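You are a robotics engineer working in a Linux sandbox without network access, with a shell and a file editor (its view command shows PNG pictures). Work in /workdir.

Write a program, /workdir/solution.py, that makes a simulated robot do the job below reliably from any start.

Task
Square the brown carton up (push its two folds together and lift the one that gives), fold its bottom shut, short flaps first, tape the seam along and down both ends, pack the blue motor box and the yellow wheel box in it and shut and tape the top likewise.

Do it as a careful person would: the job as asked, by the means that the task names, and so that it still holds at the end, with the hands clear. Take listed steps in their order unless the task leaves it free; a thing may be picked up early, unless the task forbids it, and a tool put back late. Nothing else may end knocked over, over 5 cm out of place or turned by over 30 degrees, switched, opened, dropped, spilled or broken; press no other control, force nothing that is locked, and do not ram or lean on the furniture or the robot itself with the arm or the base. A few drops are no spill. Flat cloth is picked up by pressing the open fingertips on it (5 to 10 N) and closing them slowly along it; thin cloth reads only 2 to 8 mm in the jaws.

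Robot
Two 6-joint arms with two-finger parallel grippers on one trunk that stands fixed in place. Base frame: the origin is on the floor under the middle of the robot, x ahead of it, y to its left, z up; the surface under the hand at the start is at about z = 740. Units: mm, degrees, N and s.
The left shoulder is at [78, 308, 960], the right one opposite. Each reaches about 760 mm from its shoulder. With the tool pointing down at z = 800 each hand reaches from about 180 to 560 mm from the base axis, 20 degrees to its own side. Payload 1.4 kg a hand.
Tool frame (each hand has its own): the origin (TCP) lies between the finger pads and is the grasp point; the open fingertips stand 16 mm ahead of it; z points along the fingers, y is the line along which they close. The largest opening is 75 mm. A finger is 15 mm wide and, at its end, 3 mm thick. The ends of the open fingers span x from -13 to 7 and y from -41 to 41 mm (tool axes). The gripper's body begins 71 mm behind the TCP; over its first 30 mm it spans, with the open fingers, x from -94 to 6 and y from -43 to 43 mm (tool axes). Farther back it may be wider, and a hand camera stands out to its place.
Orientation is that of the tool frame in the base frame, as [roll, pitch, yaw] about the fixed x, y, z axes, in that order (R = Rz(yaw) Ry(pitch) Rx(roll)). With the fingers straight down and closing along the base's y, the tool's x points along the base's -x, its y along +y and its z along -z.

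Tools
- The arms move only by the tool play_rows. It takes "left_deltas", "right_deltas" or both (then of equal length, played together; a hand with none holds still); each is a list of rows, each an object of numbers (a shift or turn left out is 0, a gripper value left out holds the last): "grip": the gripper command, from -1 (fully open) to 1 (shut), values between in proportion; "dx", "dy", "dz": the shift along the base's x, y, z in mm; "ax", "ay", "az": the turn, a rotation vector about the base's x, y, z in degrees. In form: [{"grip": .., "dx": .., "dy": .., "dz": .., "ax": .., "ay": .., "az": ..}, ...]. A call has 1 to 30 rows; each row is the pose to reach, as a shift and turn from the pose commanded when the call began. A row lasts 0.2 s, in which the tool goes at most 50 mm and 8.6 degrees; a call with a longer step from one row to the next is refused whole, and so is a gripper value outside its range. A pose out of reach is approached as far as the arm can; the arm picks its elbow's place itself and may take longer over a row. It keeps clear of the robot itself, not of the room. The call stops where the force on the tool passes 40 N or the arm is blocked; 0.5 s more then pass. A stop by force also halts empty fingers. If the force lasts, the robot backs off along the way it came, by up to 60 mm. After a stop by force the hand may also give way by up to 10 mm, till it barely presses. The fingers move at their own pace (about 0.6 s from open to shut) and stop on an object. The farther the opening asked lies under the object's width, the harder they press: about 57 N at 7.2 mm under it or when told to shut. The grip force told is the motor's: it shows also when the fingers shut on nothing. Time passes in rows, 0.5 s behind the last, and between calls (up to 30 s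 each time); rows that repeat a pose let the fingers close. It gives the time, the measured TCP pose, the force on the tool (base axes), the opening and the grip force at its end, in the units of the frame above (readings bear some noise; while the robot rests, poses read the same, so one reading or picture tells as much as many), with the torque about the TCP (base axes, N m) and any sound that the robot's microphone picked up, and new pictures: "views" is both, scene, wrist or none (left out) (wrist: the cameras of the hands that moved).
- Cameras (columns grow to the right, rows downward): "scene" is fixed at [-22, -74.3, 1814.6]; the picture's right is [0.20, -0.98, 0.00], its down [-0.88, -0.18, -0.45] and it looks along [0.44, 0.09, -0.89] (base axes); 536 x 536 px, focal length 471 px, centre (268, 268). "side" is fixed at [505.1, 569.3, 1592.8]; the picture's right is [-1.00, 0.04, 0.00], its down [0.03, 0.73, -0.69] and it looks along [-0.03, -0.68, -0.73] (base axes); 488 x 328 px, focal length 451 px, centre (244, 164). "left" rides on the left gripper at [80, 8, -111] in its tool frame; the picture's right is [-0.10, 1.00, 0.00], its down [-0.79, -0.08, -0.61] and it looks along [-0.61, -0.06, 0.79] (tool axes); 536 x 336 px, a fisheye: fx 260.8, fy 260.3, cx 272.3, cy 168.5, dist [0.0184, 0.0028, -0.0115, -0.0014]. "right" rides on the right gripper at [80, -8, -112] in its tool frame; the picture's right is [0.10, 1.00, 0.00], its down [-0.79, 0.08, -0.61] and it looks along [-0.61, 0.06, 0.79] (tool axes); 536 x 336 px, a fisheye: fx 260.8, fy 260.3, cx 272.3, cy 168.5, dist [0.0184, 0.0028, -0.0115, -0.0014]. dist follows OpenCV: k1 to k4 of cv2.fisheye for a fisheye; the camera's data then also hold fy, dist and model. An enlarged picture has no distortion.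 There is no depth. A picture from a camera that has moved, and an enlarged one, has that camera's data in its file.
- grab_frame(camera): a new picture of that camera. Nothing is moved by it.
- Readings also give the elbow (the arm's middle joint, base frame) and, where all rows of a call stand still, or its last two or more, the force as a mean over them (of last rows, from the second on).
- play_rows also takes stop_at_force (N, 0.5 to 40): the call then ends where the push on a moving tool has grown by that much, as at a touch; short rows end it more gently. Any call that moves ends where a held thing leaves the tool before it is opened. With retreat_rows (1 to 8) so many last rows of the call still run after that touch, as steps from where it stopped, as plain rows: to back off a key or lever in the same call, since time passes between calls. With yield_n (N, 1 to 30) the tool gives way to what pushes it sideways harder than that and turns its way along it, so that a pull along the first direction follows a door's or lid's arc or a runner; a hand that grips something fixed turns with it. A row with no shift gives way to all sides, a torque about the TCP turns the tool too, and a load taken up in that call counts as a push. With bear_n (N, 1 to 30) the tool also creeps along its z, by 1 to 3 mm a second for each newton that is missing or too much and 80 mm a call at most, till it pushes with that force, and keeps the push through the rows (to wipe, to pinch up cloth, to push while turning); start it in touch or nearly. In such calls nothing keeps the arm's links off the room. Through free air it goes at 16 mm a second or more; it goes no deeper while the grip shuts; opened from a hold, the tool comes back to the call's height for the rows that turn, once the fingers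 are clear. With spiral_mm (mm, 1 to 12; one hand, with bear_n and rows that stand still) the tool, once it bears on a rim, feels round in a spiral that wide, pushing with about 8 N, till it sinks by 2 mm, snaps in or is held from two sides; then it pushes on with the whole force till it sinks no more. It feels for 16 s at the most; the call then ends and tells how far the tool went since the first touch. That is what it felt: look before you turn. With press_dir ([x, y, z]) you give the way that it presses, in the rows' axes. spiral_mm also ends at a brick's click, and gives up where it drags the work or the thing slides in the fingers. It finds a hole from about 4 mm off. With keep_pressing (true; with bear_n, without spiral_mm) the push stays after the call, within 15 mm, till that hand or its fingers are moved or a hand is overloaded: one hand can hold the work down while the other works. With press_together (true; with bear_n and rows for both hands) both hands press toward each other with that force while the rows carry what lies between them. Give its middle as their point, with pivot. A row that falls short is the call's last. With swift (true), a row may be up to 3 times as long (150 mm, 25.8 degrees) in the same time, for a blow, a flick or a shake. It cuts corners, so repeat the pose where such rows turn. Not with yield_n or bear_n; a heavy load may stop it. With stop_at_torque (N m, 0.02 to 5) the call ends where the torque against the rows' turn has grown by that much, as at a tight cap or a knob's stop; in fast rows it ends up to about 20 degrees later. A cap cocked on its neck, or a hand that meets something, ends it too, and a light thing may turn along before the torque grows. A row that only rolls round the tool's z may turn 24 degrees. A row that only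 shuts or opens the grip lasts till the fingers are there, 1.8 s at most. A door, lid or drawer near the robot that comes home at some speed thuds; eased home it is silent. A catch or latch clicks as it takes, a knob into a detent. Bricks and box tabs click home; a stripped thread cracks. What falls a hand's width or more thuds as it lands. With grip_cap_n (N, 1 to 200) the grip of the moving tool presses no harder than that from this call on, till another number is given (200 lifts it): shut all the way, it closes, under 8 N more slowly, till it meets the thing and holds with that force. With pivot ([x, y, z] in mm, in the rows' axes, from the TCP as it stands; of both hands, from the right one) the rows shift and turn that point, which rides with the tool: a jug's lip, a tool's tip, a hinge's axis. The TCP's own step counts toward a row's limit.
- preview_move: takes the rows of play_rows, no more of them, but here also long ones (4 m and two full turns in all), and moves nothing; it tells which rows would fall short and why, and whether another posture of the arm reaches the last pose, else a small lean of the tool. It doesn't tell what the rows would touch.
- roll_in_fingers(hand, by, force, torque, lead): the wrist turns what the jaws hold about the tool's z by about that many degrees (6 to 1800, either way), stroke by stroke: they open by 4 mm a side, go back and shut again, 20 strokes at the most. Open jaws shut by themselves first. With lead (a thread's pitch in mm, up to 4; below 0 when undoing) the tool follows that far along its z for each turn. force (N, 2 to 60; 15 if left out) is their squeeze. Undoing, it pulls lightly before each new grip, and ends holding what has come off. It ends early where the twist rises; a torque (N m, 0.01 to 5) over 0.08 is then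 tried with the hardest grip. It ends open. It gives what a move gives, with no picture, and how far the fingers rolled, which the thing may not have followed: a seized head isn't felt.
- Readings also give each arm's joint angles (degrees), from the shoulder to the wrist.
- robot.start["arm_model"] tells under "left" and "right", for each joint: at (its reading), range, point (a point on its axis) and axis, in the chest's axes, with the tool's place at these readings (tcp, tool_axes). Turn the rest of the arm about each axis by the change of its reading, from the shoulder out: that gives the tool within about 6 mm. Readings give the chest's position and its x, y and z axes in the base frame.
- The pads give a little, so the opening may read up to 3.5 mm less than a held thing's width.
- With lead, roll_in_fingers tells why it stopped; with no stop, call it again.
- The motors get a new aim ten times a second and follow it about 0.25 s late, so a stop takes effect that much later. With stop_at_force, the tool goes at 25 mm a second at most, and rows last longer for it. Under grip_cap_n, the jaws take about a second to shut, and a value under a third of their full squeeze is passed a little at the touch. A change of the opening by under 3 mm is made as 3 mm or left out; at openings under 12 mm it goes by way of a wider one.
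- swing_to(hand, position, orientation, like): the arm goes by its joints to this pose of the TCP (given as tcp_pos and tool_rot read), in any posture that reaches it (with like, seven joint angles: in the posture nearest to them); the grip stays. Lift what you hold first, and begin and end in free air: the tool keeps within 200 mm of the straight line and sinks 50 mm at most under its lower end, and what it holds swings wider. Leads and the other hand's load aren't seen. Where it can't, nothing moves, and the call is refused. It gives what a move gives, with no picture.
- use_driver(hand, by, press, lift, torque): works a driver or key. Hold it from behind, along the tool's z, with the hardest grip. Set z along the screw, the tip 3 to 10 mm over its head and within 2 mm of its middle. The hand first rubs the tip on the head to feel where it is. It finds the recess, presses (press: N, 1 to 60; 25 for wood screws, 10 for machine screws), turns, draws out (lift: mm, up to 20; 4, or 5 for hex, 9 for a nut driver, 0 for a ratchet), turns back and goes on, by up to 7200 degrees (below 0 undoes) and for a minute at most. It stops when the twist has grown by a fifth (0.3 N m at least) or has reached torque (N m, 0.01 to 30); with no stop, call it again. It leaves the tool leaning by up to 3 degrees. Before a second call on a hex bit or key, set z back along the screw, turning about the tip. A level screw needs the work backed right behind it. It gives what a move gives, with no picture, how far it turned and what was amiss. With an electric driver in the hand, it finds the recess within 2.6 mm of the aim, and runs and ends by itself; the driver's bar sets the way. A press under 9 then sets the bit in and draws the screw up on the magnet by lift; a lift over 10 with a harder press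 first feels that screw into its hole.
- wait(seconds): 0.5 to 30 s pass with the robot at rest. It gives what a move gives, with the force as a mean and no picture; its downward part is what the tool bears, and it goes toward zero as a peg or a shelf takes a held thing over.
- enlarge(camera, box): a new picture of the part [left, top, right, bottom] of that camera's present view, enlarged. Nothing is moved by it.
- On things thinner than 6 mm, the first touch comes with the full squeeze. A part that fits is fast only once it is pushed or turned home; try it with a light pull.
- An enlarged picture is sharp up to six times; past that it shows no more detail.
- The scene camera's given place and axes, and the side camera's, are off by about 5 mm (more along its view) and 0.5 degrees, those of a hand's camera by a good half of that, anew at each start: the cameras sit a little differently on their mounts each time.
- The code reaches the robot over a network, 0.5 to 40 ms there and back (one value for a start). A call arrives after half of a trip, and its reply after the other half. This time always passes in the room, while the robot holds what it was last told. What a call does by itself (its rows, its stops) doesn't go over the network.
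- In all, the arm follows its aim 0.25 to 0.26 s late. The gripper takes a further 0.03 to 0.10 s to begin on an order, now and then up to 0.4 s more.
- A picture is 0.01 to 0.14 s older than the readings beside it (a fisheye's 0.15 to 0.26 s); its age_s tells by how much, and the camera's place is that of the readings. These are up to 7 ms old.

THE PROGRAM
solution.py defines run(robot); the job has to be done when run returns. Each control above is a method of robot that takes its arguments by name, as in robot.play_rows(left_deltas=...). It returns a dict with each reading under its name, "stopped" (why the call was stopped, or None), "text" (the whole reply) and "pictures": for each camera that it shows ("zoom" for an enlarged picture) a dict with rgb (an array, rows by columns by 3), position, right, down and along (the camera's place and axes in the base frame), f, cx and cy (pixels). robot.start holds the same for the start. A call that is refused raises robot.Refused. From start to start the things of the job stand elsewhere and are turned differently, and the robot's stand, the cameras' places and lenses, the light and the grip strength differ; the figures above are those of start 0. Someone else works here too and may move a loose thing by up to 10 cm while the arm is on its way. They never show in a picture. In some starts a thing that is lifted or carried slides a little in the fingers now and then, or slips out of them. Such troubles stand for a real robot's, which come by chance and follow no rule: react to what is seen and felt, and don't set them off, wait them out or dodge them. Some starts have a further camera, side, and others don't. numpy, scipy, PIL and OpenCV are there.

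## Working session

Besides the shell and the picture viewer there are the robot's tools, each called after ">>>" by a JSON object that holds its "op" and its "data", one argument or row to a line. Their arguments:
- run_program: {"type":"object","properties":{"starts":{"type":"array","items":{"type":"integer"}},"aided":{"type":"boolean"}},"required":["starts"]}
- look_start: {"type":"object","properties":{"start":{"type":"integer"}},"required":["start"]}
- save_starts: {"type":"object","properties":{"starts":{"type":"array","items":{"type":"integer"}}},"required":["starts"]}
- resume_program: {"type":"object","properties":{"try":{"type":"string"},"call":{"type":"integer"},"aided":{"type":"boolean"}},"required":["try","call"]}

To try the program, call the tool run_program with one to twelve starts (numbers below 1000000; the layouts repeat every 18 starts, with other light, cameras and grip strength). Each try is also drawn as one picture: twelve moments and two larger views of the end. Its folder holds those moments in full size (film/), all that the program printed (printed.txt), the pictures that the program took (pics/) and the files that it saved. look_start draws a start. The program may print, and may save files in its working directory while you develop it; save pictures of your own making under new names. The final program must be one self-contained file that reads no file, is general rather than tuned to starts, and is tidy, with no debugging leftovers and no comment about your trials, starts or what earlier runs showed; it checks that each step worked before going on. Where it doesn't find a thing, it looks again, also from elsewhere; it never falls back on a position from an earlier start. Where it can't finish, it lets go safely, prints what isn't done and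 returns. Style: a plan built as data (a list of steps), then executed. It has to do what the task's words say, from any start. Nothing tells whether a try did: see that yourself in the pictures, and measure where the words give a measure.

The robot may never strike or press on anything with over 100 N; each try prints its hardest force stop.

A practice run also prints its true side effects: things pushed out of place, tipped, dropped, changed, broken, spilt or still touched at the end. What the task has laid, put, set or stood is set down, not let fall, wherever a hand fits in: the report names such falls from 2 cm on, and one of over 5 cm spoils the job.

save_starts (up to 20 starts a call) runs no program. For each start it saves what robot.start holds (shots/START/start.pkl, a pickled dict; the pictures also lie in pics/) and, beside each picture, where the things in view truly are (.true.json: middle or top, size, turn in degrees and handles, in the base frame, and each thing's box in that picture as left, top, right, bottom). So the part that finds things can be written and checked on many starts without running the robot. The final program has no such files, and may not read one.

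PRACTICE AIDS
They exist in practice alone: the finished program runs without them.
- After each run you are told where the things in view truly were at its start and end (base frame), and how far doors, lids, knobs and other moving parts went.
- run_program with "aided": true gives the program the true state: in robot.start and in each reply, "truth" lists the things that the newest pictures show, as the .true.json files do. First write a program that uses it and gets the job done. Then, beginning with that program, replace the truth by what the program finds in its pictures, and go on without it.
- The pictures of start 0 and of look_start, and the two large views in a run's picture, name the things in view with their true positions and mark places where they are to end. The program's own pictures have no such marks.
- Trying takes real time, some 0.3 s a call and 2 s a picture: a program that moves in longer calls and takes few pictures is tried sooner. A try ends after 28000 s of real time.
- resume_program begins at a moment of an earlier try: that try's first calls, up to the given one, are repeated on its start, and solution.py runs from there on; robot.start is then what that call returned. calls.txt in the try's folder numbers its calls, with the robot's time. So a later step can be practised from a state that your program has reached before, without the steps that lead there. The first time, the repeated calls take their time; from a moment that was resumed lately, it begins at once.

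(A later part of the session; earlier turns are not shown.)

View /workdir/v/a.png

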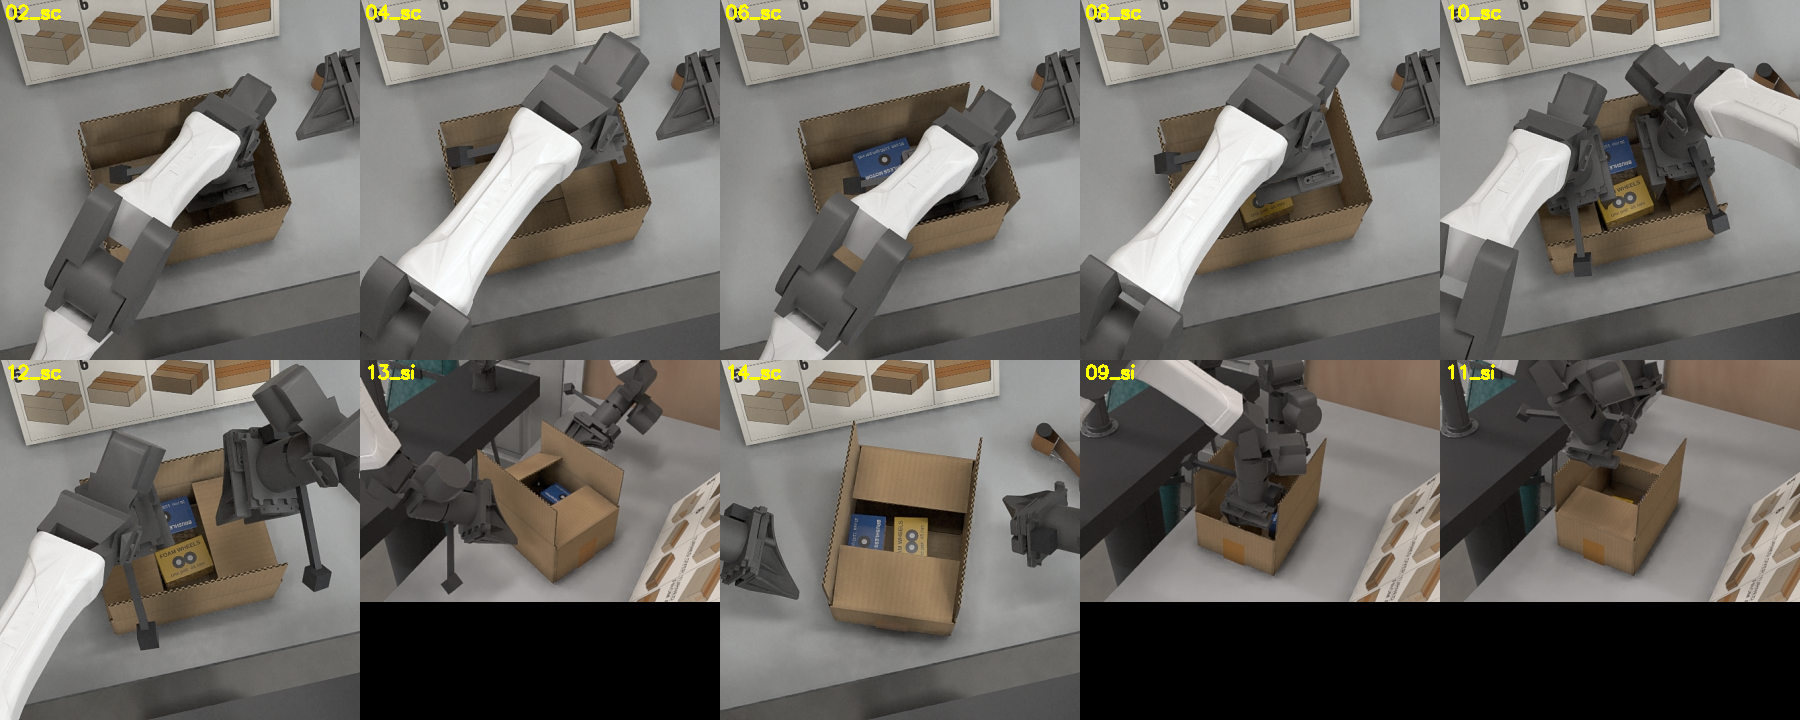

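```bash
cd /workdir; ls; ls src dev; wc -l src/*
```

```text
dev
pics
runs
shots
solution.py
src
start0
v
dev:
cam.py
dry.py
dry2.py
dv.py
e1.py
e10.py
e11.py
e12.py
e13.py
e14.py
e15.py
e16.py
e17.py
e18.py
e19.py
e2.py
e20.py
e21.py
e22.py
e3.py
e4.py
e5.py
e6.py
e7.py
e8.py
e9.py
f1.py
f2.py
f3.py
g1.py
g2.py
gun.py
head.py
kin.py
lay.py
mk.sh
mk2.sh
sheet.py
show.py
t2.py
t_kin.py
xb.py

src:
10_geometry.py
20_arm.py
30_plan.py
40_hands.py
50_things.py
70_job.py
  108 src/10_geometry.py
   96 src/20_arm.py
   72 src/30_plan.py
   71 src/40_hands.py
   94 src/50_things.py
  232 src/70_job.py
  673 total
```

```bash
cd /workdir; cat src/10_geometry.py src/20_arm.py src/30_plan.py
```

```text
import math
from collections import namedtuple

import cv2
import numpy as np
from scipy.spatial.transform import Rotation

# ----------------------------------------------------------------------------------------- geometry
# Lengths are in mm, angles in degrees and forces in N, all in the base frame.

D2R = math.pi / 180
UP = np.array([0.0, 0.0, 1.0])
FLAT = np.array([1.0, 1.0, 0.0])
TABLE = 740.0


def vec(*values):
    return np.array(values, float)


def size(v):
    return np.linalg.norm(v, axis=-1)


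def unit(v):
    v = np.asarray(v, float)
    return v / (size(v)[..., None] + 1e-12)


def dot(a, b):
    return np.sum(a * b, -1)


def sin(angle):
    return np.sin(np.multiply(angle, D2R))


def cos(angle):
    return np.cos(np.multiply(angle, D2R))


def atan2(y, x):
    return np.arctan2(y, x) / D2R


def wrap(angle, period=360):
    return (angle + period / 2) % period - period / 2


def mix(a, b, angle):
    """The direction a, turned by an angle towards the direction b at right angles to it."""
    return a * cos(angle)[..., None] + b * sin(angle)[..., None]


def heading(angle):
    return mix(vec(1, 0, 0), vec(0, 1, 0), angle)


def bearing(v):
    return atan2(v[..., 1], v[..., 0])


def turn(rotvec):
    rotvec = np.asarray(rotvec, float)
    return Rotation.from_rotvec(rotvec.reshape(-1, 3) * D2R).as_matrix().reshape(rotvec.shape + (3,))


def turn_between(start, end):
    return Rotation.from_matrix(end @ start.T).as_rotvec() / D2R


def axes(z, x):
    """The orientation whose z axis is z and whose x axis is as near to x as it can be."""
    z = unit(z)
    x = unit(x - z * dot(x, z))
    return np.column_stack([x, np.cross(z, x), z])


Solid = namedtuple('Solid', 'centre axes half')


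def block(centre, yaw, *lengths):
    return Solid(centre, turn(UP * yaw), vec(*lengths) / 2)


def distance(points, solids):
    """Signed distance from each point to the nearest solid."""
    flat = points.reshape(-1, 3).astype(np.float32)
    best = np.full(len(flat), 500, np.float32)
    for centre, R, half in solids:
        x, y, z = np.abs(R.T.astype(np.float32) @ flat.T - (centre @ R).astype(np.float32)[:, None]) \
            - half.astype(np.float32)[:, None]
        outside = np.sqrt(np.maximum(x, 0) ** 2 + np.maximum(y, 0) ** 2 + np.maximum(z, 0) ** 2)
        np.minimum(best, outside + np.minimum(np.maximum(np.maximum(x, y), z), 0), out=best)
    return best.reshape(points.shape[:-1])


def search(cost, start, spread, rounds=10, crowd=120, shrink=0.72):
    """Minimises a cost that rates many candidates at once, by a narrowing random search."""
    noise = np.random.default_rng(0)
    best = np.atleast_2d(np.asarray(start, float))
    for i in range(rounds):
        parents = best[noise.integers(len(best), size=crowd)]
        tried = np.vstack([best, parents + noise.normal(size=parents.shape) * spread * shrink ** i])
        best = tried[np.argsort(cost(tried))[:4]]
    return best[0]


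# ---------------------------------------------------------------------------------------- arm model

SIDE = {'left': 1.0, 'right': -1.0}
OTHER = {'left': 'right', 'right': 'left'}
MOUNT = {hand: vec(60, 300 * side, 960) for hand, side in SIDE.items()}
LOWEST, HIGHEST = vec(-148, -88, 22, -88, 2, -118), vec(173, 118, 175, 88, 178, 118)
SHOULDER, UPPER_ARM, FOREARM, CRANK, WRIST = 20.0, 264.0, 252.2, 13.76, 74.0
TOOL = vec(44.5, 0, 166.1)
STIFFNESS = vec(245, 240, 135, 17, 15, 10) * 1000 * D2R    # N mm for each degree
WIDEST = 75.0
TIP = vec(2, 0, 12)                                        # middle of the shut fingers' end
TRUNK = [block(vec(25, 0, 865), 0, 270, 840, 64), block(vec(-60, 0, 1350), 0, 90, 90, 1000)] \
    + [block(mount - UP * 20, 0, 110, 110, 130) for mount in MOUNT.values()]

# The hand as balls (x, y, z, radius) in the tool frame; a finger's y counts from its pad.
FINGER = np.array([(x, y, z, r) for xs, y, z, r in (
    ((2, -8), 3, -6, 5), ((2, -12, -26), 4, -22, 6), ((0, -21, -42), 9, -41, 10),
    ((-5, -30, -55, -78), 15, -61, 15)) for x in xs], float)
PALM = np.array([(x, y, -83, 14) for x in (-7, -32, -57, -81) for y in (-31, 0, 31)] + [
    (-44.5, 0, -112, 31), (-44.5, 0, -145, 36), (-44.5, 0, -200, 56),
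    (10, 0, -115, 13), (35, 0, -117, 13), (60, 0, -120, 13), (87, 0, -123, 19)], float)
LIMBS = ((1, 0.6, 45), (1, 1.0, 52), (2, 0.25, 42), (2, 0.5, 42), (2, 0.75, 42), (2, 1.0, 45))

Chain = namedtuple('Chain', 'tcp R origins axes')


def chain(hand, q):
    """Tool pose, joint origins and joint axes for joint angles."""
    side = SIDE[hand]
    q = np.moveaxis(np.asarray(q, float), -1, 0)
    out = heading(-side * q[0])
    across = np.cross(UP, out)
    pitch = q[1] + q[2] + q[3]
    shoulder = MOUNT[hand] + SHOULDER * out
    elbow = shoulder + UPPER_ARM * mix(UP, out, q[1])
    wrist = elbow + FOREARM * mix(UP, out, q[1] + q[2] - CRANK)
    hub = wrist + WRIST * mix(UP, out, pitch)
    under = mix(UP, out, pitch + 90)
    z = mix(mix(UP, out, pitch), across, side * (q[4] - 90))
    x = mix(under, np.cross(z, under), -side * q[5])
    R = np.stack([x, np.cross(z, x), z], -1)
    return Chain(hub + R @ TOOL, R, np.stack([MOUNT[hand] + 0 * out, shoulder, elbow, wrist, hub, hub], -2),
                 np.stack([-side * UP + 0 * out, across, across, across, -side * under, -side * z], -2))


def joints(hand, tcp, R):
    """Joint angles for a tool pose, and how much farther the arm could stretch."""
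    side = SIDE[hand]
    hub = tcp - R @ TOOL - MOUNT[hand]
    out = unit(hub * FLAT)
    x, z = R[..., 0], R[..., 2]
    pitch = atan2(dot(z, out), z[..., 2]) % 360
    ahead = dot(hub, out) - SHOULDER - WRIST * sin(pitch)
    above = hub[..., 2] - WRIST * cos(pitch)
    span = np.hypot(ahead, above)
    bend = np.arccos(np.clip((span ** 2 - UPPER_ARM ** 2 - FOREARM ** 2) / (2 * UPPER_ARM * FOREARM), -1, 1)) / D2R
    lift = atan2(ahead, above) - atan2(FOREARM * sin(bend), UPPER_ARM + FOREARM * cos(bend))
    swing = np.arcsin(np.clip(dot(z, np.cross(UP, out)), -1, 1)) / D2R
    under = mix(UP, out, pitch + 90)
    roll = atan2(dot(np.cross(under, x), z), dot(under, x))
    q = np.stack([-side * bearing(hub), lift, bend + CRANK, pitch - lift - bend - CRANK,
                  90 + side * swing, -side * roll], -1)
    return q, UPPER_ARM + FOREARM - span


def give(links, at, force):
    """How far the soft joints must be told beyond their angles to push with a force at a point."""
    return dot(np.cross(links.axes, at[..., None, :] - links.origins), force[..., None, :]) / STIFFNESS


def slack(q):
    return np.minimum(q - LOWEST, HIGHEST - q).min(-1)


def hull(links, width, load=()):
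    """Centres and radii of balls that cover the hand, what it holds and the arm."""
    fingers = [(FINGER + vec(0, width / 2, 0, 0)) * vec(1, sign, 1, 1) for sign in (1, -1)]
    balls = np.vstack(fingers + [PALM, np.reshape(load, (-1, 4))])
    centres = links.tcp[..., None, :] + balls[:, :3] @ np.swapaxes(links.R, -1, -2)
    o = links.origins
    limbs = np.stack([o[..., k, :] * (1 - u) + o[..., k + 1, :] * u for k, u, _ in LIMBS], -2)
    return np.concatenate([centres, limbs], -2), np.append(balls[:, 3], [r for _, _, r in LIMBS])


def arm_solids(hand, q, width=WIDEST):
    """An arm as an obstacle for the other one."""
    links = chain(hand, q)
    parts = [Solid(links.tcp + links.R @ vec(*centre), links.R, vec(*half)) for centre, half in (
        ((-10, 0, -8), (20, width / 2 + 10, 24)), ((-42, 0, -62), (52, max(45, width / 2 + 30), 32)),
        ((-44, 0, -165), (50, 50, 75)), ((50, 0, -120), (55, 20, 20)))]
    for k in (1, 2, 3):
        a, b = links.origins[k:k + 2]
        parts.append(Solid((a + b) / 2, axes(b - a, links.axes[k]), vec(40, 40, size(b - a) / 2 + 35)))
    return parts


# ---------------------------------------------------------------------------------- motion planning

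# One station of a stroke: where the working point of the hand is, the tool's usual orientation there,
# the force with which it pushes, the jaws' opening, the shape that the work has by then, and the share
# of the stroke's freedom to lean that applies there.
Station = namedtuple('Station', 'at R push width solids loose', defaults=(0 * UP, 0.0, (), 1.0))
Stroke = namedtuple('Stroke', 'q widths margin cost')


def shortfall(margin, wanted):
    return np.maximum(wanted - margin, 0) ** 2 + 12 * np.maximum(-margin, 0) ** 2


def aim(hand, stations, room, point=TIP, lean=(0, 0, 0), drift=1.0, loath=0.002, load=(), weight=None, rounds=10):
    """Joint commands for a stroke. The tool may depart from its usual orientation by up to lean about
    its own axes, so as to keep within the joints' ranges and clear of the room; drift is how much
    that departure may change along the stroke. Weight is (tool point, N) of what the hand carries."""
    at, usual, push = (np.array([station[k] for station in stations], float) for k in range(3))
    along = np.linspace(-1, 1, len(stations))[:, None] * drift
    lean = vec(*lean) * vec(*(station.loose for station in stations))[:, None]

    def rate(choice):
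        away = choice[:, None, :3] + choice[:, None, 3:] * along
        tilt = away[..., :2] / np.maximum(size(away[..., :2]), 1)[..., None]
        away = np.concatenate([tilt, np.clip(away[..., 2:], -1, 1)], -1) * lean
        R = usual @ turn(away * FLAT) @ turn(away * UP)
        q, stretch = joints(hand, at - R @ point, R)
        links = chain(hand, q)
        told = q + give(links, at, push)
        if weight:
            told = told + give(links, links.tcp + links.R @ weight[0], UP * weight[1])
        free = np.minimum(np.minimum(slack(q), slack(told)), 0.6 * stretch)
        far, near = [], []
        for k, station in enumerate(stations):
            centres, radii = hull(Chain(*(part[:, k] for part in links)), station.width, load)
            far.append((distance(centres, room) - radii).min(-1))
            near.append((distance(centres, station.solids) - radii).min(-1))
        far, near = np.stack(far, 1), np.stack(near, 1)
        cost = (shortfall(free, 12) + 0.5 * shortfall(0.6 * stretch, 12) + shortfall(far / 2, 12)
                + shortfall(near, 12) + loath * dot(away * vec(1, 1, 0.4), away)).mean(1) \
            + 0.002 * (np.diff(q, axis=1) ** 2).sum((1, 2))
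        return told, np.minimum(free, np.minimum(far, near + 3)).min(1), cost

    choice = np.zeros(6)
    if lean.any():
        choice = search(lambda c: rate(c)[2], choice, vec(0.6, 0.6, 0.5, 0.2, 0.2, 0.15), rounds)
    told, margin, cost = rate(choice[None])
    return Stroke(told[0], [station.width for station in stations], margin[0], cost[0])


def route(hand, start, goal, room, width, load=()):
    """A curve in joint space through free air, and its least clearance away from its ends."""
    t = np.linspace(0, 1, 31)[:, None]
    wanted = np.minimum(45, 8 + 300 * np.minimum(t, 1 - t))[:, 0]

    def rate(bulge):
        q = start + (goal - start) * t + 3 * t * (1 - t) * ((1 - t) * bulge[:, None, :6] + t * bulge[:, None, 6:])
        centres, radii = hull(chain(hand, q), width, load)
        clear = (distance(centres, room) - radii).min(-1)
        travel = size(np.diff(centres[:, :, 0], axis=1)).sum(1)
        cost = (shortfall(clear, wanted) + 10 * shortfall(slack(q), 6)).mean(1) \
            + 0.01 * travel + 0.001 * dot(bulge, bulge)
        return q, clear, cost

    bulge = np.zeros(12)
    if (rate(bulge[None])[1][0] < 0.8 * wanted).any():
        raised = [np.tile(vec(0, -25, 5, 0, 0, 0) * k, 2) for k in range(3)]
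        bulge = search(lambda b: rate(b)[2], raised, 20, rounds=9, crowd=70, shrink=0.78)
    q, clear, _ = rate(bulge[None])
    return q[0], clear[0, 3:-3].min()
```

```bash
cd /workdir; cat src/40_hands.py src/50_things.py
```

```text
# -------------------------------------------------------------------------------------------- hands

class Trouble(Exception):
    """A step did not go as it should."""


class Hands:
    """Plays joint paths as rows, and keeps the readings and the commanded poses."""

    def __init__(self, robot):
        self.robot = robot
        self.read = dict(robot.start)
        self.told = {hand: self.pose(hand) for hand in SIDE}
        self.heard = ''

    def pose(self, hand):
        return (np.array(self.read[hand + '_tcp_pos'], float),
                Rotation.from_euler('xyz', self.read[hand + '_tool_rot'], degrees=True).as_matrix())

    def q(self, hand):
        return joints(hand, *self.told[hand])[0]

    def width(self, hand):
        return self.read[hand + '_width']

    def note(self, reply):
        self.read.update(reply)
        self.heard += ''.join(line for line in reply['text'].split('\n') if line.startswith('heard'))

    def wait(self, seconds):
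        self.note(self.robot.wait(seconds=seconds))

    def send(self, rows, grip=None, **options):
        """Plays lists of tool poses, one pose a row."""
        for first in range(0, len(next(iter(rows.values()))), 30):
            call = {}
            for hand, poses in rows.items():
                tcp, R = self.told[hand]
                call[hand + '_deltas'] = [
                    dict(zip(('dx', 'dy', 'dz', 'ax', 'ay', 'az'), map(float, [*(p - tcp), *turn_between(R, Q)])),
                         **({} if grip is None else {'grip': float(grip)})) for p, Q in poses[first:first + 30]]
            reply = self.robot.play_rows(**call, **options)
            self.note(reply)
            if reply['stopped'] or 'out of reach' in reply['text']:
                for hand in SIDE if 'measured one' in reply['text'] else rows:
                    self.told[hand] = self.pose(hand)
                raise Trouble(reply['stopped'] or 'a pose was out of reach')
            for hand, poses in rows.items():
                self.told[hand] = poses[first:first + 30][-1]

    def follow(self, paths, pace=10, rest=0):
        """Moves the hands in step through lists of joint angles, by at most pace mm a row."""
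        goals = {hand: chain(hand, np.reshape(path, (-1, 6))) for hand, path in paths.items()}
        rows = {hand: [self.told[hand]] for hand in paths}
        for k in range(len(next(iter(goals.values())).tcp)):
            legs = {hand: (*rows[hand][-1], goal.tcp[k] - rows[hand][-1][0],
                           turn_between(rows[hand][-1][1], goal.R[k])) for hand, goal in goals.items()}
            count = math.ceil(max(max(size(shift) / pace, size(twist) / min(7, 2 + pace / 4), 1e-3)
                                  for _, _, shift, twist in legs.values()))
            for hand, (p, R, shift, twist) in legs.items():
                rows[hand] += [(p + shift * i / count, turn(twist * i / count) @ R) for i in range(1, count + 1)]
        self.send({hand: poses[1:] + poses[-1:] * rest for hand, poses in rows.items()})

    def shift(self, shifts, pace=10, rest=0):
        self.follow({hand: joints(hand, self.told[hand][0] + by, self.told[hand][1])[0]
                     for hand, by in shifts.items()}, pace, rest)

    def jaws(self, hands, width, **options):
        self.send({hand: [self.told[hand]] * 4 for hand in hands}, 1 - 2 * width / WIDEST, **options)


# ------------------------------------------------------------------------------------------- things

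HALF_LONG, HALF_WIDE, CARD, FLAP = 120.0, 85.0, 4.0, 86.0     # inside, to the hinges
WALL = 94.0                                                    # between a short wall's two hinges
RIM = {'bottom': TABLE + FLAP + CARD - 1 + WALL, 'top': TABLE + CARD + 1 + WALL}


class Carton(namedtuple('Carton', 'centre yaw end short long', defaults=(0.0, 0.0))):
    """The squared carton, standing with its bottom or top end up. Yaw is the way of its long axis,
    towards the left; short and long are the angles of the upper flaps."""

    @property
    def rim(self):
        return RIM[self.end]

    @property
    def along(self):
        return heading(self.yaw)

    @property
    def across(self):
        return heading(self.yaw - 90)

    def hinge(self, kind, side):
        """Middle of an upper flap's hinge, and the level direction in which the flap folds."""
        if kind == 'short':
            return self.centre + side * HALF_LONG * self.along + self.rim * UP, -side * self.along
        return self.centre + side * HALF_WIDE * self.across + (self.rim + CARD) * UP, -side * self.across

    def solids(self):
        parts = []
        for kind, breadth, angle in (('short', 2 * HALF_WIDE, self.short), ('long', 2 * HALF_LONG, self.long)):
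            for side in (1, -1):
                hinge, inward = self.hinge(kind, side)
                drop = hinge[2] - TABLE
                parts.append(Solid(hinge - inward * CARD / 2 - UP * drop / 2, axes(UP, inward),
                                   vec(CARD / 2, breadth / 2 + CARD, drop / 2)))
                R = axes(mix(UP, inward, angle), mix(UP, inward, angle + 90))
                parts.append(Solid(hinge + R @ vec(-CARD / 2, 0, FLAP / 2), R, vec(CARD, breadth - 6, FLAP) / 2))
        return parts

    def shaft(self):
        """The open carton as a well with thick sides."""
        height = self.rim + CARD + FLAP - TABLE
        return [block(hinge * FLAT - inward * 50 + UP * (TABLE + height / 2), bearing(inward), 100, 400, height)
                for kind in ('short', 'long') for hinge, inward in (self.hinge(kind, side) for side in (1, -1))]

    def bulk(self):
        height = self.rim + 2 * CARD + FLAP * max(cos(self.long), cos(self.short), 0) - TABLE
        return [block(self.centre + UP * (TABLE + height / 2), self.yaw,
                      2 * (HALF_LONG + CARD), 2 * (HALF_WIDE + CARD), height)]


class Box(namedtuple('Box', 'centre yaw lengths')):
    def bulk(self):
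        return [block(self.centre + UP * (TABLE + self.lengths[2] / 2), self.yaw, *self.lengths)]


BOXES = {'blue motor box': (85.0, 52.0, 48.0), 'yellow wheel box': (75.0, 50.0, 40.0)}

# The tape gun in its own frame: x from the handle to the head, z along the roll's axle.
GUN_HEIGHT = TABLE + 29
HUB, ROLLER, GUN_MASS = vec(36, 8.5, 0), vec(141.5, -50.5, 0), vec(25, 0, 0)
GUN_GRIP, GUN_TOOL = vec(-38, -17, -3), axes(mix(-UP, vec(1, 0, 0), 15), vec(1, 0, 0))
GUN_WEIGHT, ROLLER_RADIUS = 4.0, 12.0
GUN_BALLS = np.array([(x, -17, -3, 19) for x in (-138, -105, -72)] + [(36, 8.5, 0, 58), (90, -25, 0, 34)]
                     + [(141.5, -50.5, z, 12) for z in (-18, 18)], float)


class Gun(namedtuple('Gun', 'centre yaw')):
    """The tape gun, lying on its side."""

    def place(self, point):
        return self.centre + UP * GUN_HEIGHT + turn(UP * self.yaw) @ point

    def bulk(self):
        return [block(self.place(vec(*middle)), self.yaw, *lengths) for middle, lengths in (
            ((36, 8.5, -2), (104, 104, 54)), ((-88, -17, -5), (130, 24, 44)), ((115, -35, 0), (80, 56, 56)))]


class Bench(namedtuple('Bench', 'foot inward')):
    """The table, given by the middle of the board's foot and the way from the front edge to it."""
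    DEPTH = 400.0

    def inset(self, points):
        """How far points lie inside the table's front edge."""
        return dot((points - self.foot) * FLAT, self.inward) + self.DEPTH

    def bulk(self):
        R = axes(mix(UP, self.inward, 20), self.inward)
        return [Solid(self.foot * FLAT + UP * TABLE + R @ vec(30, 0, 140), R, vec(32, 214, 145)),
                block(vec(0, 0, TABLE - 200), 0, 4000, 4000, 400)]
```

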